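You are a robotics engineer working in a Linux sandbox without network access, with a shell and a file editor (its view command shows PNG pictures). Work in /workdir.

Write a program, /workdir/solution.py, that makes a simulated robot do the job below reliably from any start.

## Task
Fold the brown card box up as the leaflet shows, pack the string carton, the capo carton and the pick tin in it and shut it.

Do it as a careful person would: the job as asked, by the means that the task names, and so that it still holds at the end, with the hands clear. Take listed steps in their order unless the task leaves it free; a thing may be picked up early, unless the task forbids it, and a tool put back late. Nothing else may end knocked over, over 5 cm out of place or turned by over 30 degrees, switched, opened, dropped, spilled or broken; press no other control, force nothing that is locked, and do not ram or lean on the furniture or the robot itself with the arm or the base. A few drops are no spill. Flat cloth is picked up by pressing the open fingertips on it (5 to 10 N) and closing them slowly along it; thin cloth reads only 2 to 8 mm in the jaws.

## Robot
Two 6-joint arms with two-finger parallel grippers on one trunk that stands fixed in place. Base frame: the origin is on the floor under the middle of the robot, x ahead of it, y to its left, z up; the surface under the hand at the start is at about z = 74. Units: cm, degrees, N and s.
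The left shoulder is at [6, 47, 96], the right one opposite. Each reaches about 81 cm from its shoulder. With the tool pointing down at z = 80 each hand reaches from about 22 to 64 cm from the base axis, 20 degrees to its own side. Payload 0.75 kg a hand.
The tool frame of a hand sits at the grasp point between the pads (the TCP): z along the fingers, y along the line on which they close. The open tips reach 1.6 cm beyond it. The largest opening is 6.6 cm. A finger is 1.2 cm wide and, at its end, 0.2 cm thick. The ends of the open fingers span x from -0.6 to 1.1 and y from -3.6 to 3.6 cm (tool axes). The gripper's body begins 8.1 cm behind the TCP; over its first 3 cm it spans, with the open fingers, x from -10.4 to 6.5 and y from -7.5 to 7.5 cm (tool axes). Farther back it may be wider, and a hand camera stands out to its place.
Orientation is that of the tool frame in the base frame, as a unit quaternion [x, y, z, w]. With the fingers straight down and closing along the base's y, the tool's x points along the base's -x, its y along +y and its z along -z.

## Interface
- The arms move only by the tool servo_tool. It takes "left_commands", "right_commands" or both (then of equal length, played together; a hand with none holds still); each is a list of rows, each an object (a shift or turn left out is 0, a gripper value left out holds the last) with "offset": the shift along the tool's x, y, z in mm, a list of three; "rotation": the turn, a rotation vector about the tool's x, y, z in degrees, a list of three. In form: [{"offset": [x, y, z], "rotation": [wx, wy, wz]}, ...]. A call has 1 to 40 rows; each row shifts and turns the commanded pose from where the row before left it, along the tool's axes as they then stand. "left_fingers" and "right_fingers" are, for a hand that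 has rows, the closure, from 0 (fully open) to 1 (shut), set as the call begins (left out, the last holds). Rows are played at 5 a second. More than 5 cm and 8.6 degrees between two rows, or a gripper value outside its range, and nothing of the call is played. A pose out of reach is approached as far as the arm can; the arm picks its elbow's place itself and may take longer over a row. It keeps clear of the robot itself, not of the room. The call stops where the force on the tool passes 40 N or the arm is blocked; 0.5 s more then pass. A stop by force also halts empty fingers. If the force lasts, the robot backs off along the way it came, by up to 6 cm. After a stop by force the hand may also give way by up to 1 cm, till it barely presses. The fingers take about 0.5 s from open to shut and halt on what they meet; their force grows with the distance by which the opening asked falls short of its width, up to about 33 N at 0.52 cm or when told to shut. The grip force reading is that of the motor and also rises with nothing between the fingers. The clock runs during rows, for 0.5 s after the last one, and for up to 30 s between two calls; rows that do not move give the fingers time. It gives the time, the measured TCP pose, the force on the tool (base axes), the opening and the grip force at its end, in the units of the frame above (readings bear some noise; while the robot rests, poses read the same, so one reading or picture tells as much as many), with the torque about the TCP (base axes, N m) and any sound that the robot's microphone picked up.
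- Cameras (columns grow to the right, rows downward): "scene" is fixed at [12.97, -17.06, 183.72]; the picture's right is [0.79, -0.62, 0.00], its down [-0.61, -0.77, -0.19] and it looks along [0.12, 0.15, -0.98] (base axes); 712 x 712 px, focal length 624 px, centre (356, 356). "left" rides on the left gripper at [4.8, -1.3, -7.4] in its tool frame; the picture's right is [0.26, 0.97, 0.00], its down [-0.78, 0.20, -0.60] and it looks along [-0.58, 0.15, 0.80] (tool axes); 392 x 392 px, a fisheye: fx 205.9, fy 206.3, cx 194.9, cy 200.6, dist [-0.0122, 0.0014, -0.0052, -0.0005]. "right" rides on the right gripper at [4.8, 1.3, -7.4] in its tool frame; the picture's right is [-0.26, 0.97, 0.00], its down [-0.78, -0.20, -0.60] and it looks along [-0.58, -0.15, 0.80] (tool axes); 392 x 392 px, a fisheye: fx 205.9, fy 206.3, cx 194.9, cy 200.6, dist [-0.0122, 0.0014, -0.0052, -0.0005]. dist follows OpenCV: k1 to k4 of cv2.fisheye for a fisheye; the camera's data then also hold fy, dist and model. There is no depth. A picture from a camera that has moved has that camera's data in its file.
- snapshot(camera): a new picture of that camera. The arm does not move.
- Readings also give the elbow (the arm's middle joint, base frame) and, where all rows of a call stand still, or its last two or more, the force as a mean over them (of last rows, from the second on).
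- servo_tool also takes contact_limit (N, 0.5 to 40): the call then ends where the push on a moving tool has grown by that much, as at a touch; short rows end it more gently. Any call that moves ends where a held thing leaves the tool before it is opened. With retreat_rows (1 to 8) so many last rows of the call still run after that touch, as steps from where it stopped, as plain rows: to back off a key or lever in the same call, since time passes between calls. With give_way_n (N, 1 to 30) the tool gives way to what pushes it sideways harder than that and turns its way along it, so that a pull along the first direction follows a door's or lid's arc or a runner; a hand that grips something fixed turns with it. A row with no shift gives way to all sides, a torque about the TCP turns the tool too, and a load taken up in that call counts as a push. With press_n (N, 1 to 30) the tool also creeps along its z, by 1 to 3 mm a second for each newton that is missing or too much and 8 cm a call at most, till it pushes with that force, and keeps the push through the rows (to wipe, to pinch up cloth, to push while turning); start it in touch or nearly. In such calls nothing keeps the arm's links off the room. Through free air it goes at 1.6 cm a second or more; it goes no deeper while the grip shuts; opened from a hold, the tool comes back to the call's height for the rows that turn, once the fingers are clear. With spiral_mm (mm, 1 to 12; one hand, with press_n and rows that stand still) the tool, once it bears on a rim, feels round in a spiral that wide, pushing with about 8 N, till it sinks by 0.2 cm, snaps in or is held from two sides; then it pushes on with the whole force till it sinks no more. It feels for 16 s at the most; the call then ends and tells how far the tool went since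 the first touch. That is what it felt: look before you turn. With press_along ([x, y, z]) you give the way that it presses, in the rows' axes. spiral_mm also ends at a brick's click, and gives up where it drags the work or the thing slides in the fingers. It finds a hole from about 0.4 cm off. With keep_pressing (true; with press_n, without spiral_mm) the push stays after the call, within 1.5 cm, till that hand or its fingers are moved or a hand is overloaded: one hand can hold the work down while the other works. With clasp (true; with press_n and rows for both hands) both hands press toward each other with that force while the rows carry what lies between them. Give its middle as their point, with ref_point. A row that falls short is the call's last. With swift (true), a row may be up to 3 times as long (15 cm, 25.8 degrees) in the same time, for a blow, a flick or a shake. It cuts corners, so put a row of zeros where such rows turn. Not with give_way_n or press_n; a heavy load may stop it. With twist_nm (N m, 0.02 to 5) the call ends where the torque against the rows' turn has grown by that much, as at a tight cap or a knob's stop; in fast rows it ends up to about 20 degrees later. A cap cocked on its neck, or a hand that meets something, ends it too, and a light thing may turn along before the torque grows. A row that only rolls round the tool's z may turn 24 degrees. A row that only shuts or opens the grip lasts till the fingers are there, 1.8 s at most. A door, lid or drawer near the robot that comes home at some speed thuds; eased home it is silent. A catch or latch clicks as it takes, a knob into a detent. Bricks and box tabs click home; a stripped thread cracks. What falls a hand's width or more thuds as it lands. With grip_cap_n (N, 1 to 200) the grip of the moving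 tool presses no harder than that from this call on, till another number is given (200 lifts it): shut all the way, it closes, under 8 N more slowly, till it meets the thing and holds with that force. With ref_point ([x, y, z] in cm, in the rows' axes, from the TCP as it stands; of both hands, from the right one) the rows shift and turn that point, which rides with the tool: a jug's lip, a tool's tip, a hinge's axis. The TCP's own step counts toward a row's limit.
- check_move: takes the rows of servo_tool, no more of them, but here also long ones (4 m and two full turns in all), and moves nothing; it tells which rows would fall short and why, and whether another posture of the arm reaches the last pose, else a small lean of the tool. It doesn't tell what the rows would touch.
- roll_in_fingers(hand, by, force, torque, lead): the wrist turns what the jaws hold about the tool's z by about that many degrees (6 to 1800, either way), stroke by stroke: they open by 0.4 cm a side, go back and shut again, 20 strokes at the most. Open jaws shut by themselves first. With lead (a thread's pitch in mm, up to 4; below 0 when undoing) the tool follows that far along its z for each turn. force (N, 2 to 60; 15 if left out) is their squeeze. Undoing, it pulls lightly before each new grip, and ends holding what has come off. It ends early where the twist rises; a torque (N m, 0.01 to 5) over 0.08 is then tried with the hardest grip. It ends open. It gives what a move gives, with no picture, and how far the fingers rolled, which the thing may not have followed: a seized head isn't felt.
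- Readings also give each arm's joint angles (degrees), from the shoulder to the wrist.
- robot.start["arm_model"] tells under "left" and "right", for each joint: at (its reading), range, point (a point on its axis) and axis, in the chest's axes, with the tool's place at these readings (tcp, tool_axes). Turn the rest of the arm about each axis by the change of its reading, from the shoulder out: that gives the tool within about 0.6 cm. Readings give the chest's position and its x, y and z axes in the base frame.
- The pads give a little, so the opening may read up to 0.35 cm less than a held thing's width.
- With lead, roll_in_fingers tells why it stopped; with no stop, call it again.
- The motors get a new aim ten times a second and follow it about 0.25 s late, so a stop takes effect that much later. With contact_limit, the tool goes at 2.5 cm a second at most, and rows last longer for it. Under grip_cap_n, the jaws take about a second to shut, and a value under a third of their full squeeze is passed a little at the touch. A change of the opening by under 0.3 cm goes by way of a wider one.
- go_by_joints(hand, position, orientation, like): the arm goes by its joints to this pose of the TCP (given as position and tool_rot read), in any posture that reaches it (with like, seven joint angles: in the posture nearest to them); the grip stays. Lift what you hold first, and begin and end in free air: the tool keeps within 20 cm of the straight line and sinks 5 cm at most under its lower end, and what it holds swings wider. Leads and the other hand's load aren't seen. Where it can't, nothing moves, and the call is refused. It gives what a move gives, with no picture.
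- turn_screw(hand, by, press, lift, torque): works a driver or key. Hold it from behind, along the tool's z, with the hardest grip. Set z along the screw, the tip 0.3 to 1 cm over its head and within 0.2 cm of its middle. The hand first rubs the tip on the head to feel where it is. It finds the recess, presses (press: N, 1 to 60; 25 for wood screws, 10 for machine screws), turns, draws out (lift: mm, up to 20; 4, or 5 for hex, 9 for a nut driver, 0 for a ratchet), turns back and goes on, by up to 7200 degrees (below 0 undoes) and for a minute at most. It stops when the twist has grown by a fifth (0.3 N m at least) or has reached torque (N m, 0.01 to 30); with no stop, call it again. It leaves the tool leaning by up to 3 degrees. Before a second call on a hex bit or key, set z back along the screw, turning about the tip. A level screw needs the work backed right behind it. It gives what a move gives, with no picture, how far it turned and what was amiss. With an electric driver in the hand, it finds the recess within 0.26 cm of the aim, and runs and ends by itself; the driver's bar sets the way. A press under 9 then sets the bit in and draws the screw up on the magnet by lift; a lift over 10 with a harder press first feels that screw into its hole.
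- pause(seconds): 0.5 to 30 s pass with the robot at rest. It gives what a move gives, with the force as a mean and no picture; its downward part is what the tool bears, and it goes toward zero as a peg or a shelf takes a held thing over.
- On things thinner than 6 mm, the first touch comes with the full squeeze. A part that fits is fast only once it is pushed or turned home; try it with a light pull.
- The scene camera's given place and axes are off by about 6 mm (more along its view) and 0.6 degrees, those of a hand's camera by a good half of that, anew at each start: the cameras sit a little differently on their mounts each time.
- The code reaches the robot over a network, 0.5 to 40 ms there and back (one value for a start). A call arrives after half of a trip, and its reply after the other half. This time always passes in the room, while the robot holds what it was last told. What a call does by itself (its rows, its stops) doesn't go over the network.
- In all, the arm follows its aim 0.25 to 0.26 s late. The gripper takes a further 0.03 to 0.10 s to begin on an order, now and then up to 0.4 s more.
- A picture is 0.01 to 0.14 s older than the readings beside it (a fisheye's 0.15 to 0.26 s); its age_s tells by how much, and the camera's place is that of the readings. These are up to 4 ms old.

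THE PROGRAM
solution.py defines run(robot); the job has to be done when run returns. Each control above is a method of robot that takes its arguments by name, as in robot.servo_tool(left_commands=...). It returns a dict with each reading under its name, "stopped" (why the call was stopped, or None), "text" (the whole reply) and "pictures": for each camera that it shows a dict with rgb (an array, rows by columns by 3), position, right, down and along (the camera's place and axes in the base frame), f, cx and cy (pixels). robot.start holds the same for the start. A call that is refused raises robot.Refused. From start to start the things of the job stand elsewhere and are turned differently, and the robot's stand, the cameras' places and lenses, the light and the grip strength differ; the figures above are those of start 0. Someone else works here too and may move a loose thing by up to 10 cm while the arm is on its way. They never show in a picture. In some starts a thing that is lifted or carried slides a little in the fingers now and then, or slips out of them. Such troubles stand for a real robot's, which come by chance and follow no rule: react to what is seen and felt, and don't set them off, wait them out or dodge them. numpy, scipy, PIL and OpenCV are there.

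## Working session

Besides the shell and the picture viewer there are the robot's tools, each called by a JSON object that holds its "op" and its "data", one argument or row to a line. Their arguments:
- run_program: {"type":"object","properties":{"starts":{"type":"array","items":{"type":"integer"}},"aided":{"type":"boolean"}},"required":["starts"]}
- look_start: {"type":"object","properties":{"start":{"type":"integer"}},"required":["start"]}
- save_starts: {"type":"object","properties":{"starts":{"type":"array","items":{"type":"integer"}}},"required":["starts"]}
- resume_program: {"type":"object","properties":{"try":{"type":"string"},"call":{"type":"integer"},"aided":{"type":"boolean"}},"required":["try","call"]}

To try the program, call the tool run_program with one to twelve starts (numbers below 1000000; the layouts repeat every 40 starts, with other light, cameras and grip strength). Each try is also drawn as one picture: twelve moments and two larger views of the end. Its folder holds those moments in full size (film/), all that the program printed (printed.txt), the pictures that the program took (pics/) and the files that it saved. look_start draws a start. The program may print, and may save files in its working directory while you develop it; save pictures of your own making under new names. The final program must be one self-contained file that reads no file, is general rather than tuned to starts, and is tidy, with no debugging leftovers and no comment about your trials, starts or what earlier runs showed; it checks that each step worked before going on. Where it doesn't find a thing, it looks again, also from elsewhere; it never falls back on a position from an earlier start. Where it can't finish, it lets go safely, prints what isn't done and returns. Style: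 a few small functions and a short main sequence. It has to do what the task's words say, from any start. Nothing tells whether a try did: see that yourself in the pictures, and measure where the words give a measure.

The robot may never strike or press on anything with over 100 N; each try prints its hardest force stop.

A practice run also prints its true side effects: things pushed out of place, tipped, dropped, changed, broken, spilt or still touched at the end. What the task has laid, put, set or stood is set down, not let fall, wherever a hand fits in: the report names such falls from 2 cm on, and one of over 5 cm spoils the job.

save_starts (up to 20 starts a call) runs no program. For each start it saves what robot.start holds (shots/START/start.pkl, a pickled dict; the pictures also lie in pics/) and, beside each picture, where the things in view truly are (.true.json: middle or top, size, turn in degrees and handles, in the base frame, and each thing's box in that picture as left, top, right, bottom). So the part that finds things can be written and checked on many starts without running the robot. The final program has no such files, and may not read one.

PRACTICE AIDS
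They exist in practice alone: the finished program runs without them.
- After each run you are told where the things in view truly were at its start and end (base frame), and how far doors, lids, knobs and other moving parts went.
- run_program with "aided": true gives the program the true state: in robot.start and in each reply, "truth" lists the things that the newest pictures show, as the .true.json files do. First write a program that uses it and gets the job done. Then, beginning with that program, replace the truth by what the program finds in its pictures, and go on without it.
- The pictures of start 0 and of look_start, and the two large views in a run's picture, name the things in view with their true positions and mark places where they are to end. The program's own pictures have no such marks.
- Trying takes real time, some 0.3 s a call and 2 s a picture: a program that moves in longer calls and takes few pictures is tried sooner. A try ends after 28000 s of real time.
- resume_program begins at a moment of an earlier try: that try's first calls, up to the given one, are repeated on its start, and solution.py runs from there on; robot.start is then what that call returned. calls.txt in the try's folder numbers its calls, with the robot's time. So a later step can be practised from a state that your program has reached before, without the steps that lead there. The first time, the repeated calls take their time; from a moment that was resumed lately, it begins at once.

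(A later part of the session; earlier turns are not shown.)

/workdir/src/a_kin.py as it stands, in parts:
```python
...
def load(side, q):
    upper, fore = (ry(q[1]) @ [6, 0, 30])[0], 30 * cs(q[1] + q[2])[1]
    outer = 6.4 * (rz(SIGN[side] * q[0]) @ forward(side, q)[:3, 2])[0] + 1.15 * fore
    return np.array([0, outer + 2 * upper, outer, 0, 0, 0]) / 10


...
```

```bash
cd /workdir; grep -h -E "prise:|pinch_rim:915|^---" runs/064_*/log.txt | grep -v -E "prise:933" | cut -c1-150 | grep -v -E "^--- (0|1|4|5|1[0-4]) " | awk '{ $1=""; print }' | sed -E 's/ e\[[^]]*\]//; s/box\(.*//' ; cat old2/e28.py old2/e27.py | cut -c1-260
```

```text
 2 fold_up far side
 pinch_rim:915 L[-15.01 -5.59 -0.13][-9.22 -5.6 0.14] F[9 -6 14] w5.80/9 
 prise:928 L[-15. -5.65 -0.13][-9.5 -5.64 0.17] F[3 -5 26] w5.51/0 
 prise:930 L[-14.54 -5.73 1.69][-9.66 -5.63 0.17] F[-13 6 17] w5.11/4 fs=20 
 prise:931 L[-13.65 -5.72 3.28][-9.62 -5.59 0.3] F[-10 4 17] w5.01/12 fs=39 
 3 fold_up near side
 pinch_rim:915 L[9.22 -5.57 0.13][15.01 -5.67 -0.1] F[0 -1 11] w5.80/8 
 prise:928 L[9.36 -5.62 0.18][15. -5.65 -0.12] F[6 -2 36] w5.65/2
 prise:930 L[9.8 -5.64 0.15][14.67 -5.69 1.73] F[14 -11 28] w5.12/6 ns=21 
 prise:931 L[9.73 -5.66 0.27][13.73 -5.71 3.28] F[13 -7 27] w5.00/13 ns=40 
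 6 close_front
 pinch_rim:915 L[-5.39 -20.09 -0.16][-5.47 -14.12 0.09] F[2 -2 13] w5.98/9 
 prise:928 L[-5.38 -20.09 -0.15][-5.38 -14.35 0.2] F[-7 -1 18] w5.75/2 
 prise:930 L[-5.31 -19.75 1.71][-5.41 -14.87 0.21] F[8 -14 27] w5.11/0 top=2 inner=18 
 prise:931 L[-5.39 -18.57 3.28][-5.46 -14.5 0.31] F[6 -13 26] w5.03/13 top=3 inner=36 fs=87 ffe=104 
 7 fold_up far wing
 pinch_rim:915 R[-8.7 25.3 0.16][-14.06 25.29 -0.08] F[5 3 16] w5.37/9 
 prise:928 R[-9.01 25.28 0.2][-14.06 25.28 -0.11] F[4 6 29] w5.06/0 
 prise:930 R[-9.09 25.28 0.17][-13.64 25.32 1.62] F[-9 -3 19] w4.77/10 fw=23
 prise:931 R[-9.29 25.31 0.26][-12.14 25.32 2.4] F[-6 -1 19] w3.56/0 fw=9
 pinch_rim:915 R[-8.48 25.38 0.18][-13.84 25.45 -0.07] F[4 3 14] w5.37/10 
 prise:928 R[-8.77 25.4 0.17][-13.82 25.43 -0.12] F[5 7 28] w5.06/0
 prise:930 R[-9.13 25.43 0.18][-13.43 25.53 1.54] F[-12 -5 16] w4.51/0 fw=28
 prise:931 R[-8.95 25.48 0.27][-12.31 25.6 2.74] F[-7 -2 25] w4.17/11 fw=46 
 8 fold_up near wing
 pinch_rim:915 R[13.83 25.47 -0.12][8.52 25.48 0.11] F[0 2 14] w5.31/8 
 prise:928 R[13.82 25.5 -0.17][8.69 25.53 0.14] F[1 -2 22] w5.14/2
 prise:930 R[13.45 25.49 1.65][8.91 25.5 0.17] F[13 4 28] w4.77/7 nw=24
 prise:931 R[12.69 25.49 2.81][9.38 25.49 0.25] F[9 1 24] w4.18/13 nw=41
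 9 fold_up flap
 pinch_rim:915 R[-0.06 29.45 0.15][-0.02 34.73 -0.06] F[2 0 15] w5.28/8 
 prise:928 R[-0.08 29.63 0.17][-0.04 34.72 -0.12] F[1 5 32] w5.10/2
 prise:930 R[-0.07 29.87 0.17][-0.03 34.35 1.61] F[7 10 27] w4.71/5 flap=23
 prise:931 R[-0.1 30.31 0.26][-0.04 33.65 2.77] F[0 9 24] w4.18/14 flap=40 
 2 fold_up far side
 pinch_rim:915 L[-15.1 -5.64 -0.14][-9.14 -5.63 0.13] F[1 0 16] w5.97/7 
 prise:928 L[-15.1 -5.61 -0.19][-9.47 -5.58 0.11] F[-3 -1 29] w5.64/1
 prise:930 L[-14.52 -5.73 1.78][-9.43 -5.66 0.17] F[-13 5 19] w5.34/6 fs=22 
 prise:931 L[-14.13 -5.73 2.92][-9.66 -5.61 0.53] F[4 -4 1] w5.07/0 fs=9 
 90 Snag('stopped in row 6 (left hand): the force on the tool passed its limit at 40 N (the readings are from after the stop); the commanded pos
 pinch_rim:915 L[-15.03 -5.24 -0.11][-9.38 -5.31 0.12] F[11 -8 15] w5.66/2 
 prise:928 L[-15.02 -5.24 -0.15][-9.47 -5.29 0.15] F[6 -5 26] w5.56/1
 prise:930 L[-14.52 -5.36 1.72][-9.55 -5.33 0.16] F[-11 6 20] w5.20/3 fs=30 
 prise:931 L[-13.59 -5.33 3.15][-9.65 -5.27 0.24] F[-8 5 19] w4.90/11 fs=48
 3 fold_up near side
 pinch_rim:915 L[9.23 -5.42 0.12][15. -5.32 -0.02] F[0 -1 16] w5.77/3 
 prise:928 L[9.33 -5.44 0.18][14.98 -5.37 -0.13] F[0 4 17] w5.66/2
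 prise:930 L[9.79 -5.4 0.15][14.63 -5.43 1.72] F[11 -4 24] w5.09/2 ns=20
 prise:931 L[9.73 -5.37 0.25][13.74 -5.41 3.27] F[10 -3 25] w5.02/12 ns=40
 6 close_front
 pinch_rim:915 L[-5.04 -20.17 -0.06][-5.09 -14.26 0.11] F[0 0 12] w5.91/6 
 prise:928 L[-5.05 -20.15 -0.15][-5.05 -14.48 0.17] F[-6 -1 17] w5.68/2
 prise:930 L[-4.99 -19.48 1.84][-4.99 -14.06 0.14] F[5 -9 23] w5.68/12 top=8 inner=13 
 prise:931 L[-5.01 -18.53 3.44][-5.01 -14.05 0.17] F[5 -9 24] w5.55/12 inner=34 ffe=115
 7 fold_up far wing
 pinch_rim:915 R[-8.43 25.39 0.11][-13.91 25.36 -0.12] F[1 0 16] w5.48/8 
 prise:928 R[-8.61 25.35 0.11][-13.91 25.32 -0.18] F[-1 2 27] w5.31/4
 prise:930 R[-8.71 25.4 0.14][-13.28 25.45 1.58] F[-11 -3 18] w4.80/5 fw=23 
 prise:931 R[-8.71 25.47 0.23][-11.45 25.45 2.22] F[-7 -1 23] w3.39/0 fw=9 
 pinch_rim:915 R[-8.32 25.75 0.13][-13.76 25.76 -0.05] F[-1 -3 12] w5.45/8 
 prise:928 R[-8.57 25.7 0.1][-13.77 25.7 -0.2] F[-1 3 24] w5.21/4 fw=8
 prise:930 R[-8.62 25.73 0.13][-13.11 25.77 1.55] F[-9 -4 18] w4.71/3 fw=32 
 prise:931 R[-8.49 25.77 0.23][-11.85 25.84 2.68] F[-8 -2 20] w4.16/6 fw=48 
 8 fold_up near wing
 pinch_rim:915 R[13.93 25.53 -0.06][8.73 25.55 0.15] F[-1 -1 10] w5.21/1 
 prise:928 R[13.83 25.54 -0.13][8.69 25.56 0.17] F[0 -1 25] w5.15/1
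 prise:930 R[13.26 25.56 1.45][9.2 25.54 0.16] F[7 2 25] w4.26/0
 prise:931 R[11.98 25.48 2.32][9.16 25.5 0.25] F[4 0 21] w3.50/0
 pinch_rim:915 R[13.92 25.44 -0.06][8.65 25.48 0.15] F[-1 2 12] w5.27/4 
 prise:928 R[13.92 25.45 -0.14][8.81 25.48 0.15] F[-1 -3 15] w5.11/1
 prise:930 R[13.55 25.47 1.59][9.07 25.48 0.16] F[11 3 26] w4.70/3 nw=23 
 prise:931 R[12.59 25.47 2.77][9.28 25.46 0.31] F[8 1 26] w4.13/6 nw=40 
 9 fold_up flap
 pinch_rim:915 R[0.19 29.45 0.12][0.2 34.77 -0.07] F[2 -1 11] w5.32/6 
 prise:928 R[0.16 29.57 0.09][0.16 34.74 -0.2] F[-3 3 32] w5.17/3
 prise:930 R[0.15 30.01 0.15][0.17 34.41 1.56] F[6 10 28] w4.62/3 flap=23 
 prise:931 R[0.07 29.85 0.31][0.09 33.12 2.75] F[2 8 25] w4.08/6 flap=39 
def tuck(g,L,R):
    B=g.B
    def at(back,l,d,f=0): return hand(B,apply(panel_frames({'back':back,'lid':l})['lid'],(0,13.96+d,-0.3)),(1,0),(0,50)),-f*UP
    def left(y,z): return hand(B,(0,y,z),(1,0),(0,-55))
    g.move({R:[at(*w) for w in ((3,1,14.5),(20,10,14.5),(35,22,14),(50,35,11),(62,48,8),(75,58,6),(84,65,6))]},pace=1);g.snap();g.show('half',R)
    rise(g,L,by=0.7);g.move({L:[hand(B,(0,-12,7),(0,-1),(0,-35)),left(-14,9)]});g.snap();g.show('left off',L,R);g.mark('half')
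    g.move({R:[at(88,76,6)]},pace=1);g.snap();g.show('low',R)
    for p in ((-11,8.6),(-9,8.2),(-7.6,7.8),(-6.9,7.6)):
        g.move({L:[left(*p)]},pace=1);g.snap();g.show(f'flap {p}',L,R)
    g.move({R:[at(89,83,6)],L:[left(-7.1,6.6)]},pace=1);g.snap();g.show('in',L,R)
    g.move({L:[left(-11,8)]},pace=1);g.snap();g.show('off',L,R)
    for w in ((90,87,6),(90,91,6,3),(90,91,6,8)):
        g.move({R:[at(*w)]},pace=1);g.snap();g.show(f'push {w}',R)
    g.move({R:[(R.aim,R.push)]},wait=40);g.snap();g.show('held',R)
    rise(g,R,by=6);g.snap();g.show('free',R);g.move({L:[rest(L)],R:[rest(R)]},wait=30);g.snap();g.show('end');log(g.ang)
push_lid=tuck
def run(robot):
    g=Dev(robot,STATE);L,R=g.L,g.R;g.snap();g.show('start',L,R)
    g.swing(L,rest(L))
    for x,P in ((37,[((-9.2,25.5),(-1,0),4.58,25,0,144)]),(40,[((9.2,25.5),(1,0),4.58,25,0,150),((0,30.26),(0,1),4.49,0,0,110)])):
        carry_box(g,L,lying(x,8,180));travel(g,{L:rest(L)})
        for h,o,Ln,*_ in P:
            lift_panel(g,R,h,o,Ln);rise(g,R,by=4)
        travel(g,{R:hand(g.B,(0,30,10),(1,0),(0,20))})
        hold(g,L,g.B,(0,16),lean=-38);g.snap()
        for h,o,Ln,tilt,roll,a in P:
            H=crease(g.B,h,o)
            travel(g,{R:stance(R,H,Ln+0.8,1.5,roll,JAW,tilt)},grip={R:0});g.snap()
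            fold_over(g,R,crease(g.B,h,o),Ln,a,5,tilt,0.035,roll);g.snap();g.show('done',R)
        rise(g,L);travel(g,{R:rest(R)});g.snap()
    carry_box(g,L,lying(35,-2,180));travel(g,{L:rest(L)})
    pack(g,R,'string carton',(-3.3,3.0),(1,0))
    pack(g,R,'capo carton',(-3.3,-3.1),(1,0));travel(g,{R:rest(R)})
    pack(g,L,'pick tin',(5,0),(1,0));travel(g,{L:rest(L)})
    g.swing(R,rest(R));g.swing(L,rest(L));g.snap()
    g.mark('packed')
    if min(g.ang['wing+'],g.ang['wing-'])<85: return
    shut_lid(g,L,R)
def run(robot):
    g=Dev(robot,STATE);L,R=g.L,g.R;g.snap();g.show('start',L,R)
    carry_box(g,L,lying(39,10,180));travel(g,{L:rest(L)})
    h,o,Ln,tilt,roll,a=((9.2,25.5),(1,0),4.58,25,0,155)
    lift_panel(g,R,h,o,Ln);rise(g,R,by=4)
    travel(g,{R:hand(g.B,(4,30,10),(0,1),(0,20))})
    hold(g,L,g.B,(0,16),lean=-38);g.snap()
    H=crease(g.B,h,o)
    travel(g,{R:stance(R,H,Ln+0.8,1.5,roll,JAW,tilt)},grip={R:0});g.snap()
    fold_over(g,R,crease(g.B,h,o),Ln,a,6,tilt,0.03,roll);g.snap();g.show('done',R)
    rise(g,L);travel(g,{R:rest(R)})
    carry_box(g,L,lying(35,-2,180));travel(g,{L:rest(L)})
    pack(g,R,'string carton',(-3.3,3.0),(1,0))
    pack(g,R,'capo carton',(-3.3,-3.1),(1,0));travel(g,{R:rest(R)})
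    pack(g,L,'pick tin',(5,0),(1,0));travel(g,{L:rest(L)})
    g.swing(R,rest(R));g.swing(L,rest(L));g.snap()
    g.mark('packed')
    shut_lid(g,L,R)
```

```bash
cd /workdir; cat vt.py | head -30; python3 - <<'E'
import json,glob
for s in range(40):
    f=glob.glob(f'shots/{s}/**/*scene*.true.json',recursive=True)
    T={}
    for g in glob.glob(f'shots/{s}/**/*.true.json',recursive=True):
        d=json.load(open(g)); d=d if isinstance(d,list) else d.get('things',d)
        for t in d: T[t['name']]=t
    print(s,*[f"{k[:4]}({T[k]['centre'][0]:.0f},{T[k]['centre'][1]:.0f})" if k in T else k[:4]+'?' for k in ('brown card box','string carton','capo carton','pick tin')], round(T['brown card box']['yaw']), end=' | ' if s%2==0 else '\n')
E
ls runs/064_start1/pics | sed -n '/^46[01]/p'
```

```text
import json,pickle,numpy as np,cv2
def truth(s):
    T={}
    for c in ['scene','left','right']:
        d=json.load(open(f'shots/{s}/pics/000_{c}.true.json'))
        for t in d['things']: T[t['name']]=t
    return T
def start(s): return pickle.load(open(f'shots/{s}/start.pkl','rb'))
def project(cam,P):
    d=np.asarray(P,float)-np.asarray(cam['position'])
    x=d@np.asarray(cam['right']);y=d@np.asarray(cam['down']);z=d@np.asarray(cam['along'])
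    if cam.get('model')=='fisheye':
        r=np.hypot(x,y)+1e-9;th=np.arctan2(r,z);k=cam['dist']
        td=th*(1+k[0]*th**2+k[1]*th**4+k[2]*th**6+k[3]*th**8)
        return np.stack([cam['cx']+cam['f']*td*x/r,cam['cy']+cam['fy']*td*y/r],-1)
    return np.stack([cam['cx']+cam['f']*x/z,cam['cy']+cam['f']*y/z],-1)
def ortho(cam,c,yaw,w,h,res,z=74.3):
    a=np.radians(yaw);u,v=np.meshgrid(np.arange(-w/2,w/2,res),np.arange(-h/2,h/2,res))
    # picture right = box +y ; picture down = box +x
    X=c[0]+v*np.cos(a)-u*np.sin(a);Y=c[1]+v*np.sin(a)+u*np.cos(a)
    p=project(cam,np.stack([X,Y,np.full_like(X,z)],-1)).astype(np.float32)
    return cv2.remap(cam['rgb'],p[...,0],p[...,1],cv2.INTER_CUBIC)
0 brow(39,9) stri(43,-36) capo(39,-47) pick(27,33) 173 | 1 brow(42,3) stri(35,-42) capo(63,-30) pick(44,36) 157
2 brow(44,-2) stri(67,-39) capo(38,-46) pick(48,29) -170 | 3 brow(44,6) stri(38,-42) capo(56,-35) pick(35,37) 160
4 brow(42,8) stri(51,-34) capo(67,-21) pick(33,36) 169 | 5 brow(34,4) stri(34,-38) capo(48,-43) pick(25,46) 158
6 brow(32,-3) stri(37,-53) capo(46,-34) pick(26,22) 163 | 7 brow(36,4) stri(35,-40) capo(53,-31) pick(37,47) 170
8 brow(30,13) stri(48,-28) capo(59,-16) pick(31,44) -164 | 9 brow(39,4) stri(39,-42) capo(51,-30) pick(46,32) 165
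10 brow(34,17) stri(38,-41) capo(45,-22) pick(25,45) 179 | 11 brow(42,5) stri(41,-38) capo(53,-52) pick(37,37) 179
12 brow(31,1) stri(29,-37) capo(45,-50) pick(32,29) -145 | 13 brow(34,1) stri(34,-49) capo(60,-41) pick(40,28) 178
14 brow(36,-6) stri(46,-42) capo(45,-32) pick(24,38) -12 | 15 brow(31,12) stri(31,-48) capo(42,-28) pick(34,46) 175
16 brow(45,5) stri(37,-42) capo(52,-40) pick(48,36) 168 | 17 brow(33,-3) stri(30,-47) capo(50,-31) pick(29,29) 166
18 brow(28,2) stri(27,-51) capo(48,-31) pick(36,32) -177 | 19 brow(31,19) stri(36,-24) capo(50,-24) pick(40,52) -171
20 brow(44,-0) stri(28,-39) capo(45,-47) pick(44,38) 174 | 21 brow(40,17) stri(38,-33) capo(52,-17) pick(42,44) 164
22 brow(36,-4) stri(40,-42) capo(55,-22) pick(36,33) 143 | 23 brow(46,8) stri(53,-42) capo(54,-24) pick(70,40) 155
24 brow(42,11) stri(46,-46) capo(25,-45) pick(36,43) 163 | 25 brow(34,3) stri(33,-28) capo(52,-24) pick(30,44) -3
26 brow(30,-6) stri(23,-53) capo(29,-43) pick(36,20) -156 | 27 brow(48,10) stri(52,-26) capo(52,-37) pick(42,40) 146
28 brow(38,9) stri(46,-31) capo(51,-20) pick(40,38) 143 | 29 brow(38,22) stri(54,-20) capo(52,-8) pick(54,45) 163
30 brow(32,2) stri(30,-41) capo(46,-42) pick(25,31) 174 | 31 brow(37,19) stri(37,-28) capo(56,-34) pick(48,48) -161
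32 brow(36,6) stri(37,-41) capo(51,-27) pick(31,35) 168 | 33 brow(43,6) stri(42,-32) capo(33,-40) pick(51,42) 142
34 brow(46,1) stri(45,-37) capo(38,-52) pick(36,36) 158 | 35 brow(32,-0) stri(32,-48) capo(52,-35) pick(48,25) -180
36 brow(32,3) stri(60,-33) capo(42,-39) pick(32,32) -166 | 37 brow(41,8) stri(31,-30) capo(47,-39) pick(56,34) -177
38 brow(43,-4) stri(36,-46) capo(61,-34) pick(56,42) 160 | 39 brow(37,0) stri(24,-56) capo(36,-48) pick(27,27) -161
461_scene.json
461_scene.png
```

```bash
cd /workdir; ls runs/064_start1/pics | tail -42 | grep png | tr '\n' ' '; cat ov.py; grep -n "def shut_lid" -A28 old2/acts2.py | cut -c1-240; grep -n -E "wing|lift" runs/044*/log.txt | tail -20 | cut -c1-200
```

```text
475_scene.png 476_left.png 477_right.png 479_right.png 490_right.png 497_scene.png 498_left.png 500_right.png 510_right.png 517_scene.png 518_left.png 520_right.png 531_right.png 538_scene.png 539_left.png 541_right.png 554_right.png 561_scene.png 562_left.png 564_right.png 578_scene.png # ov.py run call... : overlay of the model at the time of the picture
import sys,glob,json,pickle
for f in ('src/a_kin.py','src/b_see.py','src/c_job.py'): exec(open(f).read())
np.set_printoptions(precision=2,suppress=True,linewidth=200)
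def load_run(run):
    d=sorted(glob.glob(f'runs/{run}*'))[-1];P=pickle.load(open(d+'/poses.pkl','rb'))
    fs=[f for f in sorted(glob.glob(d+'/pics/*.png'),key=lambda f:int(f.split('/')[-1].split('_')[0])) if '/000_' not in f]
    out={}
    for (n,(name,pose,B,ang,true)),f in zip(sorted(P.items()),fs):
        assert name in f,(n,name,f)
        out[n]=(f,name,pose,B,ang,true)
    return out
def get(R,n):
    f,name,pose,B,ang,true=R[n];cam=json.load(open(f[:-4]+'.json'));cam['rgb']=cv2.imread(f)[...,::-1]
    box=Thing(blank_panels(),CARD,brown);box.pose,box.angles=B,dict(ang)
    return Picture(cam,pose),box,true
def draw(p,things,size=560):
    k=size/p.rgb.shape[0];im=cv2.resize(np.ascontiguousarray(p.cam['rgb'][...,::-1]),(size,size),interpolation=cv2.INTER_CUBIC)
    for t in things:
        for u in p.pixels(t.silhouette(p.eye)[2]): cv2.circle(im,tuple(np.round((u+0.5)*k-0.5).astype(int)),1,(0,255,0),-1)
    return im
def sheet(ims,c=3):
    c=min(c,len(ims))
    while len(ims)%c: ims.append(np.zeros_like(ims[0]))
    cv2.imwrite('v/a.png',np.vstack([np.hstack(ims[i:i+c]) for i in range(0,len(ims),c)]))
if __name__=='__main__':
    R=load_run(sys.argv[1]);ims=[]
    for n in map(int,sys.argv[2:]):
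        n=min(R,key=lambda k:abs(k-n));p,box,true=get(R,n);im=draw(p,[box]);cv2.putText(im,f'{n} {R[n][1]}',(4,16),0,0.55,(0,255,255),2);ims.append(im)
    sheet(ims)
64:def shut_lid(g,L,R):
65-    B=g.B
66-    T=hand(B,(0,-8.45,5.5),(0,-1),(0,-35));travel(g,{L:shifted(T,UP)},grip={L:1});g.settle(L);press(g,{L:T},8);g.snap();g.show('hold',L)
67-    B=g.B
68-    def lid(back,l): return B@panel_frames({'back':back,'lid':l})['lid']
69-    def wing(back,l,up=0): return hand(lid(back,l),(-9.2,24,2.2+up),(0,1),(0,35))
70-    travel(g,{R:wing(0,0,4)},grip={R:closure(4)});g.settle(R);g.move({R:[wing(0,0)]},pace=1.5);g.move({R:[R.aim]},grip={R:1},grip_cap_n=15,wait=5);g.show('wing',R)
71-    for a in (20,40,60): g.move({R:[wing(b,b/6) for b in (a-15,a-10,a-5,a)]},pace=1.5);g.snap();g.show(f'lift {a}',R)
72-    g.move({R:[R.aim]},wait=15)
73-    g.move({R:[wing(b,b/6) for b in (50,40,30,22)]},pace=2)
74-    g.move({R:[R.aim]},grip={R:closure(2.5)},wait=2);g.move({R:[wing(22,4,6)]});g.snap();g.show('let go',R)
75-    g.move({R:[hand(B,(0,36,18),(1,0),(0,30)),hand(B,(0,34,1.2),(1,0),(0,50))]},grip={R:1});g.snap();g.show('behind',R);g.mark('behind')
76-    push_lid(g,L,R)
77-def push_lid(g,L,R):
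78-    B=g.B
79-    def at(back,l,d,f=0): return hand(B,apply(panel_frames({'back':back,'lid':l})['lid'],(0,13.96+d,-0.3)),(1,0),(0,50)),-f*UP
80-    for w in ((3,1,14.5),(20,10,14.5),(35,22,14),(50,35,11),(62,48,8),(75,58,6),(85,68,6),(88,76,6),(89,82,6),(90,87,6),(90,91,6,3)):
81-        g.move({R:[at(*w)]},pace=1);g.snap();g.show(f'push {w}',R)
82-        if np.linalg.norm(R.force)>22: break
83-    g.move({R:[(R.aim,R.push)]},wait=40);g.snap();g.show('held',R)
84-    rise(g,R,by=6);g.snap();g.show('free',R);rise(g,L,by=3);g.move({L:[rest(L)],R:[rest(R)]},wait=30);g.snap();g.show('end')
1:367 start: l [14.27 -20.25 23.97] e[0.09 0.07 0.11] F[5 -3 -2] r [1.43 28.85 23.54] [-0.17 35.24 23.57] e[-0.17 0.04 -0.31] F[0 0 -3]  38.7 3.8 166.0  {'front': 90, 'side+': 89, 'top': 79, 'fear+': 
5:387 rolled w4.13: r [12.5 25.68 2.78] [9.22 25.6  0.27] e[-0.14 -0.07 0.14] F[9 5 26]  38.7 9.8 179.0  {'wing+': 41}
6:390 rest True: r [14.09 25.45 1.25] [7.46 25.42 1.25] e[-0.01 -0.19 -0.05] F[-4 -4 -4]  {'wing+': 18}
8:403 fold 45: r [13.03 25.5  1.76] [6.4 25.4  1.69] e[0.63 -0.07 -0.2 ] F[4 -1 -6]  {'wing+': 34}
9:404 fold 90: r [9.68 25.38 3.51] [3.05 25.32 3.49] e[0.32 -0.16 0.02] F[8 3 2]  {'wing+': 86}
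10:405 fold 155: r [6.15 25.36 1.33] [-0.48 25.37 1.32] e[0.03 -0.14 -0.27] F[6 2 6]  {'wing+': 161}
11:406 held: r [6.14 25.35 1.22] [-0.49 25.38 1.21] e[0.02 -0.14 -0.38] F[4 1 5]  {'wing+': 162}
12:408 done: r [10.64 25.3  6.39] [4.01 25.34 6.42] e[-0.21 -0.18 -0.07] F[-2 0 -4]  {'wing+': 96}
27:MARK packed 464 {'front': 90, 'side+': 89, 'top': 77, 'fear+': 90, 'side-': 89, 'inner': 102, 'fear-': 90, 'wing+': 96, 'bear+': 90, 'flap': 96, 'wing-': 88, 'bear-': 86}
29:474 wing: r [-9.19 24.01 2.05] e[0.01 0.1 -0.15] F[2 1 2]  34.7 -2.1 179.0  {'wing-': 90}
30:476 lift 20: r [-9.27 22.3  7.41] e[-0.21 0.35 -0.4 ] F[0 2 -6]  34.7 -2.1 179.0 1 {'back': 13, 'lid': 9, 'wing-': 89}
31:478 lift 40: r [-9.2 18.57 11.94] e[-0.42 0.5 -0.29] F[7 8 0]  34.8 -2.1 180.0  {'lid': 12}
32:480 lift 60: r [-9.3 13.01 14.8 ] e[-0.46 0.34 0.02] F[8 13 0]  34.9 -2.1 180.0  {'back': 58}
35:MARK behind 487 {'front': 90, 'side+': 89, 'top': 77, 'fear+': 90, 'back': 22, 'side-': 89, 'inner': 102, 'fear-': 90, 'wing+': 96, 'bear+': 90, 'flap': 96, 'wing-': 88, 'bear-': 87}
```

```bash
cd /workdir; for r in 064_start32 064_start1; do echo $r; grep -E "be=|^---" runs/$r/log.txt | sed -E 's/ [LR]\[.* w[0-9.]+\/[0-9]+ / /; s/ (box|stri).*//' | cut -c1-100 | tr '\n' ';'; echo; done; ./L 064_start32 11 | tail -6 | cut -c1-220; tail -12 runs/049*/log.txt | cut -c1-250
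```

```text
064_start32
--- 0 calibrate;--- 1 make_room;--- 2 fold_up far side;124 push_over:952  fs=137 ffe=-4 fbe=-4;125 settle:313  fs=139 ffe=-8 fbe=-8;126 settle:313  fs=143 ffe=-17 fbe=-17;127 settle:313  fs=145 ffe=-23 fbe=-23;128 push_over:954  fs=148 ffe=-30 fbe=-30;129 push_over:956  fs=86 ffe=-13 fbe=-13;--- 3 fold_up near side;172 push_over:952  ns=142 nfe=-15 nbe=-15;173 settle:313  ns=145 nfe=-23 nbe=-23;174 settle:313  ns=148 nfe=-29 nbe=-29;177 push_over:956  ns=87 nfe=-14 nbe=-14;--- 4 fold_ears front;--- 5 fold_ears back;227 turn_ear:1015  fs=88 fbe=0;229 turn_ear:1017  front=-2 nfe=89 fs=86 fbe=152;230 turn_ear:1019  fbe=89;240 turn_ear:1015  ns=86 nbe=-1;242 turn_ear:1017  nbe=152;243 turn_ear:1019  front=0 nbe=89;--- 6 close_front;--- 7 fold_up far wing;--- 8 fold_up near wing;379 withdraw:605  fbe=88;409 press:316  nbe=86;--- 9 fold_up flap;444 press:316  nbe=79;--- 10 pack;--- 11 pack capo carton;--- 12 pack pick tin;--- 13 raise_lid;559 lift_by_wing:1160  back=22 lid=53 nw=91 nbe=81;565 raise_lid:1178  back=11 lid=59 nbe=89 flap=43;--- 14 shut_lid;END front=90 ns=89 top=76 nfe=90 back=4 fs=89 inner=102 lid=42 ffe=90 nw=90 nbe=88 flap=56 fw=96 fbe;
064_start1
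--- 0 calibrate;--- 1 make_room;--- 2 fold_up far side;123 push_over:952  fbe=-4 fs=137 ffe=-4;124 settle:313  fbe=-10 fs=140 ffe=-10;125 settle:313  fbe=-17 fs=143 ffe=-17;126 settle:313  fbe=-23 fs=145 ffe=-23;127 push_over:954  fbe=-30 fs=147 ffe=-30;128 push_over:956  fbe=-13 fs=86 ffe=-13;--- 3 fold_up near side;173 push_over:952  ns=143 nbe=-17 nfe=-17;174 settle:313  ns=146 nbe=-24 nfe=-24;175 settle:313  ns=148 nbe=-30 nfe=-30;176 settle:313  ns=150 nbe=-38 nfe=-38;177 push_over:954  ns=153 nbe=-52 nfe=-52;178 push_over:956  ns=90 nbe=-25 nfe=-25;--- 4 fold_ears front;--- 5 fold_ears back;229 turn_ear:1015  fbe=0 fs=88;231 turn_ear:1017  ns=90 fbe=151 fs=86;232 turn_ear:1019  fbe=90;240 turn_ear:1015  nbe=0;242 turn_ear:1017  nbe=152;243 turn_ear:1019  nbe=90;--- 6 close_front;293 roll_over_ears:1091  fbe=89 top=33 inner=128;--- 7 fold_up far wing;--- 8 fold_up near wing;396 press:319  nbe=88;--- 9 fold_up flap;430 press:316  nbe=86;431 press:319  nbe=84;--- 10 pack;END flap=65 fw=99 ns=90 nw=93 nbe=84 fbe=88 nfe=90 front=90 top=78 inner=101 fs=89 ffe=90;
513 settle:313 R[2.81 -4.93 7.43][2.8 -1.04 7.42] e[-0.19 0.11 0.28] F[-6 -8 -4] w3.89/17   capo[35.5  2.8 82. ]y7
514 settle:313 R[2.84 -4.94 6.98][2.84 -1.05 6.97] e[-0.15 0.1 -0.16] F[5 8 1] w3.89/16   capo[35.5  2.9 81.6]y7
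515 put:834 R[2.71 -5.16 2.13][2.71 -1.26 2.09] e[-0.29 -0.1  1.47] F[7 10 15] w3.90/16   capo[35.6  3.1 76.8]y6
516 put:836 R[2.64 -5.79 1.89][2.63 -0.92 1.83] e[-0.35 -0.24 1.22] F[6 10 11] w4.87/1   box(38.0,2.8,187,0) capo[35.6  3.7 76.2]y7t39
517 rise:324 R[2.55 -5.87 11.07][2.55 -1.05 10.99] e[-0.08 -0.09 0.18] F[-2 -1 -4] w4.82/0  
DONE 11 pack capo carton call 518 t1041 real950
521 in: l [-0.12 -5.85 7.38] e[0.13 0.15 0.08] F[-2 -1 2] r [-0.24 4.38 7.11] [-0.4  8.51 3.29] e[0.23 -0.52 0.46] F[1 4 8]  34.3 -1.5 180.0  
523 in: l [-0.13 -6.46 6.38] e[0.15 0.14 0.08] F[-1 -1 2] r [-0.22 4.28 6.76] [-0.37 8.5  2.84] e[0.21 -0.58 0.51] F[5 8 10]  {'lid': 72, 'flap': 123}
525 off: l [-0.41 -10.36  8.02] e[-0.19 0.04 0.02] F[-5 4 -6] r [-0.22 4.43 6.55] [-0.37 8.61 2.73] e[0.21 -0.56 0.36] F[2 5 7]  34.3 -1.4 180.0  {'lid': 74, 'flap': 97}
528 push 7: l [-0.16 -5.22 7.06] e[0.14 0.18 0.05] F[-2 0 4]  {'lid': 83, 'flap': 95}
530 push 6: l [-0.13 -5.22 5.84] e[0.16 0.18 -0.17] F[-1 1 4]  {'lid': 88, 'flap': 92}
532 push 5.45: l [-0.03 -5.28 5.19] e[0.23 0.13 -0.27] F[-1 2 3]  {'lid': 91, 'flap': 90}
534 push 5.45: l [-0.03 -5.31 5.09] e[0.24 0.1 -0.36] F[-1 1 8]  
536 held: l [-0.01 -5.37 4.9 ] e[0.29 0.03 -0.55] F[-2 1 8]  {'lid': 92, 'flap': 88}
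538 free: l [0.02 -5.07 10.83] e[0.12 0.2 -0.07] F[0 -1 -5]  34.2 -1.3 180.0  {'back': 88, 'flap': 87}
540 end:  
{'front': 89.7, 'side+': 89.5, 'top': 75.3, 'fear+': 89.6, 'back': 87.6, 'side-': 89.5, 'inner': 103.7, 'lid': 92.6, 'fear-': 89.6, 'wing+': 89.6, 'bear+': 89.5, 'flap': 87.2, 'wing-': 88.0, 'bear-': 89.5}
{'front': 89.7, 'side+': 89.5, 'top': 75.3, 'fear+': 89.6, 'back': 87.6, 'side-': 89.5, 'inner': 103.7, 'lid': 92.6, 'fear-': 89.6, 'wing+': 89.6, 'bear+': 89.5, 'flap': 87.2, 'wing-': 88.0, 'bear-': 89.5}
```

```bash
cd /workdir; python3 ov.py 064_start1 461 450 248; python3 - <<'E'
import cv2
a=cv2.imread('/workdir/v/a.png');cv2.imwrite('/workdir/v/a1.png',a)
E
python3 ov.py 064_start32 518 548 554; python3 - <<'E'
import cv2,numpy as np
a=np.vstack([cv2.imread('/workdir/v/a1.png'),cv2.imread('/workdir/v/a.png')]);cv2.imwrite('/workdir/v/a.png',cv2.resize(a,None,fx=0.8,fy=0.8,interpolation=cv2.INTER_AREA))
E
```

```text
(no output)
```

View /workdir/v/a.png

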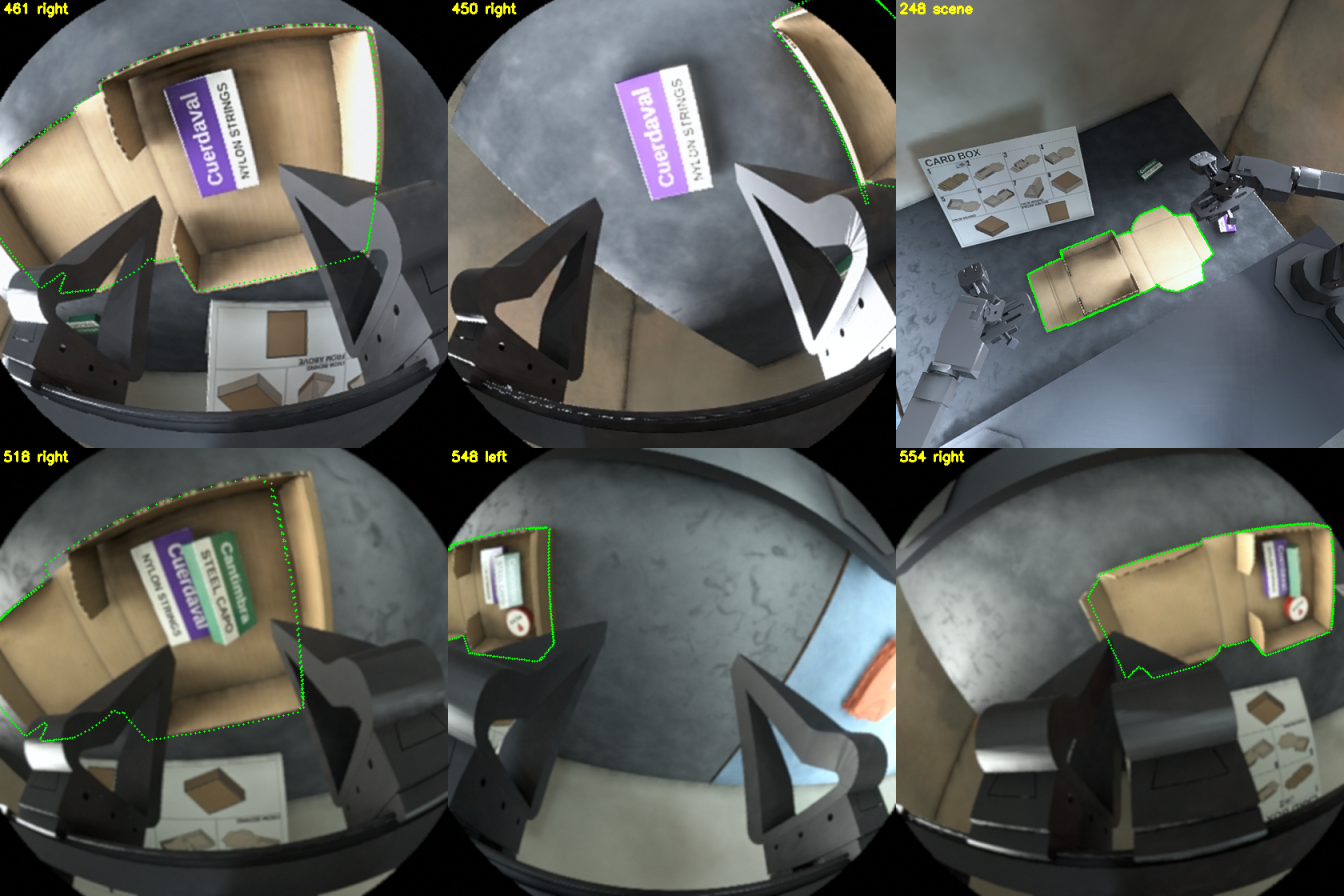

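```bash
cd /workdir; sed -n '35,60p' runs/044*/log.txt | cut -c1-190; head -12 runs/049*/log.txt | cut -c1-250; for r in 045 046 047 048; do echo $r; grep -E "half|push|low|behind" runs/$r*/log.txt | cut -c1-190 | head -8; done
```

```text
MARK behind 487 {'front': 90, 'side+': 89, 'top': 77, 'fear+': 90, 'back': 22, 'side-': 89, 'inner': 102, 'fear-': 90, 'wing+': 96, 'bear+': 90, 'flap': 96, 'wing-': 88, 'bear-': 87}
489 push (3, 1, 14.5): r [-0.12 28.45 0.81] e[-0.12 0.01 -0.17] F[4 1 4]  
491 push (20, 10, 14.5): r [-0.14 26.42 8.76] e[-0.14 0.07 -0.04] F[-3 0 -5]  {'back': 29, 'lid': 1}
493 push (35, 22, 14): r [-0.19 20.93 14.49] e[-0.19 0.04 -0.12] F[-1 2 -4]  {'back': 48, 'lid': 6}
495 push (50, 35, 11): r [-0.37 13.48 14.76] e[-0.35 0.16 -0.23] F[5 5 1]  {'back': 66, 'lid': 9}
497 push (62, 48, 8): r [-0.32 8.71 12.15] e[-0.31 0.02 -0.15] F[4 5 4]  {'back': 85, 'bear-': 89}
499 push (75, 58, 6): r [-0.58 6.03 9.91] e[-0.56 -0.11 0.19] F[3 6 5]  {'back': 90, 'lid': 28}
501 push (85, 68, 6): r [-0.6  4.13 8.2 ] e[-0.58 0.23 -0.07] F[4 7 6]  {'lid': 58}
503 push (88, 76, 6): r [-0.6  3.52 7.31] e[-0.58 0.38 0.06] F[5 9 8]  {'lid': 70}
505 push (89, 82, 6): r [-0.63 3.17 6.62] e[-0.6  0.32 0.08] F[4 6 5]  {'lid': 78}
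507 push (90, 87, 6): r [-0.64 2.98 6.09] e[-0.61 0.32 0.17] F[4 7 7]  {'lid': 84, 'flap': 101}
509 push (90, 91, 6, 3): r [-0.35 2.68 5.39] e[-0.33 0.03 -0.11] F[2 3 6]  {'lid': 91, 'flap': 98}
512 held: r [-0.23 2.63 5.34] e[-0.31 -0.02 -0.16] F[1 2 6]  34.9 -2.1 180.0  {'flap': 96}
514 free: r [-0.4  2.48 11.21] e[-0.16 -0.15 -0.11] F[0 1 -5]  {'back': 82, 'lid': 58}
518 end:  34.8 -2.1 180.0  {'back': 52, 'lid': 56, 'bear+': 88}
500 start: l [-0.43 -13.69  9.03] e[-0.08 0.2  0.03] F[-2 2 3] r [-0.58 4.51 8.95] e[-0.54 0.2  0.32] F[3 5 4]  34.7 -2.0 -180.0  {'front': 90, 'side+': 89, 'top': 75, 'fear+': 90, 'back': 90, 'side-': 89, 'inner': 104, 'lid': 48, 'fear-': 90, 'wing+
504 back: r [-0.45 14.  7.24] [-0.49 18.08 3.51] e[-0.28 0.17 0.24] F[4 3 2]  34.7 -2.2 180.0  {'back': 47, 'lid': 25}
509 low: l [-0.04 -9.22 2.42] e[-0.13 -0.02 -0.08] F[3 -6 3] r [-0.27 4.35 7.05] [-0.31 8.5  3.31] e[-0.22 0.05 0.05] F[1 7 4]  {'back': 90, 'lid': 68}
511 up: l [-0.18 -12.95  9.26] e[0.02 0.25 0.06] F[-5 3 -6] r [-0.22 4.41 7.09] [-0.38 8.53 3.35] e[0.33 -0.41 0.09] F[2 5 4]  34.2 -1.7 179.0  
513 flap (-9.3, 9.2): l [-0.41 -9.08 9.2 ] e[-0.11 -0.18 0. ] F[4 -5 3] r [-0.2  4.49 7.09] [-0.37 8.61 3.35] e[0.35 -0.43 0.09] F[3 6 4]  34.2 -1.6 179.0  {'flap': 68}
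515 flap (-8, 8.8, 2): l [-0.46 -7.87 8.65] e[-0.13 -0.27 -0.15] F[4 -8 2] r [-0.2  4.48 7.08] [-0.37 8.6  3.35] e[0.35 -0.44 0.08] F[3 5 5]  {'flap': 93}
517 flap (-7, 8.5, 3): l [-0.49 -6.66 8.45] e[-0.13 -0.06 -0.05] F[5 -9 2] r [-0.2  4.48 7.08] [-0.37 8.6  3.35] e[0.35 -0.44 0.08] F[2 5 4]  {'flap': 118}
519 flap (-6.2, 8.4, 3): l [-0.5 -6.02 8.3 ] e[-0.12 -0.22 -0.1 ] F[4 -10  3] r [-0.21 4.48 7.08] [-0.38 8.6  3.35] e[0.34 -0.44 0.08] F[2 6 6]  {'flap': 130}
521 in: l [-0.12 -5.85 7.38] e[0.13 0.15 0.08] F[-2 -1 2] r [-0.24 4.38 7.11] [-0.4  8.51 3.29] e[0.23 -0.52 0.46] F[1 4 8]  34.3 -1.5 180.0  
523 in: l [-0.13 -6.46 6.38] e[0.15 0.14 0.08] F[-1 -1 2] r [-0.22 4.28 6.76] [-0.37 8.5  2.84] e[0.21 -0.58 0.51] F[5 8 10]  {'lid': 72, 'flap': 123}
525 off: l [-0.41 -10.36  8.02] e[-0.19 0.04 0.02] F[-5 4 -6] r [-0.22 4.43 6.55] [-0.37 8.61 2.73] e[0.21 -0.56 0.36] F[2 5 7]  34.3 -1.4 180.0  {'lid': 74, 'flap': 97}
528 push 7: l [-0.16 -5.22 7.06] e[0.14 0.18 0.05] F[-2 0 4]  {'lid': 83, 'flap': 95}
045
461 behind: r [0.07 33.75 1.09] e[-0.03 -0.16 -0.1 ] F[2 -1 3]  
MARK behind 461 {'front': 90, 'side+': 89, 'top': 76, 'fear+': 90, 'side-': 89, 'inner': 103, 'fear-': 91, 'wing+': 91, 'bear+': 90, 'flap': 60, 'bear-': 83}
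464 half: r [-0.08 4.13 8.94] e[-0.32 -0.18 0.31] F[3 4 6]  35.2 -2.2 -179.0  {'back': 17, 'lid': 126, 'wing+': 103, 'bear+': 167, 'bear-': 87}
MARK half 467 {'front': 90, 'side+': 89, 'top': 76, 'fear+': 90, 'back': 18, 'side-': 89, 'inner': 103, 'lid': 126, 'fear-': 91, 'wing+': 103, 'bear+': 167, 'flap': 60, 'bear-': 88}
469 low: r [-0.08 3.74 8.55] e[-0.8 -0.27 1.27] F[5 8 15]  35.7 -1.4 -179.0  {'back': 20, 'bear+': 168, 'wing-': -4, 'bear-': 92}
483 push (90, 87, 6): r [-0.14 3.49 8.45] e[-1.19 -0.73 2.47] F[5 9 23]  36.1 -0.7 180.0  {'wing+': 102, 'bear+': 169, 'wing-': -10, 'bear-': 97}
485 push (90, 91, 6, 3): r [-0.09 3.48 8.39] e[-1.24 -0.8  2.83] F[10 14 28]  36.2 -0.6 180.0  {'back': 23, 'wing-': -13, 'bear-': 101}
487 push (90, 91, 6, 8): r [-0.1  3.37 8.33] e[-1.25 -0.91 2.76] F[10 12 31]  {'wing-': -16, 'bear-': 106}
046
493 behind: r [0.29 33.88 1.47] e[0.19 -0.02 0.27] F[3 -2 4]  
MARK behind 493 {'front': 90, 'side+': 89, 'top': 75, 'fear+': 90, 'back': 22, 'side-': 89, 'inner': 104, 'fear-': 90, 'wing+': 87, 'bear+': 89, 'flap': 61, 'wing-': 87, 'bear-': 87}
496 half: r [-0.57 4.6  8.88] e[-0.56 0.39 0.26] F[4 7 4]  {'back': 90, 'lid': 48, 'bear-': 90}
MARK half 499 {'front': 90, 'side+': 89, 'top': 75, 'fear+': 90, 'back': 90, 'side-': 89, 'inner': 104, 'lid': 48, 'fear-': 90, 'wing+': 87, 'bear+': 90, 'flap': 60, 'wing-': 87, 'bear-': 90
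501 low: r [-0.57 3.74 7.77] e[-0.56 0.3  0.52] F[2 6 5]  34.8 -1.8 180.0  {'lid': 64}
515 push (90, 87, 6): r [-0.47 3.48 7.27] e[-0.88 0.04 1.32] F[5 10 14]  35.2 -1.3 -180.0  {'lid': 70, 'flap': 43}
517 push (90, 91, 6, 3): r [-0.56 3.42 7.06] e[-0.93 -0.09 1.52] F[8 12 20]  35.2 -1.2 180.0  {'lid': 72, 'flap': 35}
519 push (90, 91, 6, 8): r [-0.47 3.39 7.04] e[-0.96 -0.12 1.5 ] F[3 9 22]  35.3 -1.2 180.0  
047
502 low: r [-0.66 4.84 9.87] e[-0.48 0.34 -0. ] F[4 7 3]  34.5 5.5 180.0  {'lid': 39}
520 push (85, 12.5, 2): r [-0.68 4.1  8.74] e[-0.95 -0.18 2. ] F[7 13 20]  35.0 6.1 179.0  {'lid': 53, 'flap': 36}
522 push (90, 12.5, 3): r [-0.69 3.87 8.38] e[-1.13 -0.33 2.72] F[8 18 23]  35.2 6.1 179.0  {'back': 88, 'lid': 60, 'flap': 15}
524 push (91, 12.5, 6): r [-0.69 3.76 7.72] e[-1.13 -0.44 2.28] F[5 9 21]  {'back': 86, 'lid': 69, 'flap': -24}
048
505 low: l [-0.07 -9.16 2.44] e[-0.11 -0.06 -0.06] F[3 -5 3] r [-0.57 -2.98 10.11] e[-0.58 0.13 0.23] F[3 5 4]  34.7 -2.1 -180.0  {'lid': 68}
525 push (85, 12.5, 2): r [-0.38 -5.37 6.94] e[-0.32 0.11 0.24] F[4 5 6]  {'back': 90, 'flap': 52, 'bear-': 92}
527 push (90, 12.5, 3): r [-0.56 -5.71 6.29] e[-0.49 -0.14 0.66] F[4 5 10]  {'lid': 86, 'flap': 31, 'bear-': 93}
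529 push (91, 12.5, 6): r [-0.59 -5.8  6.05] e[-0.52 -0.22 0.64] F[2 5 13]  {'flap': 17}
```

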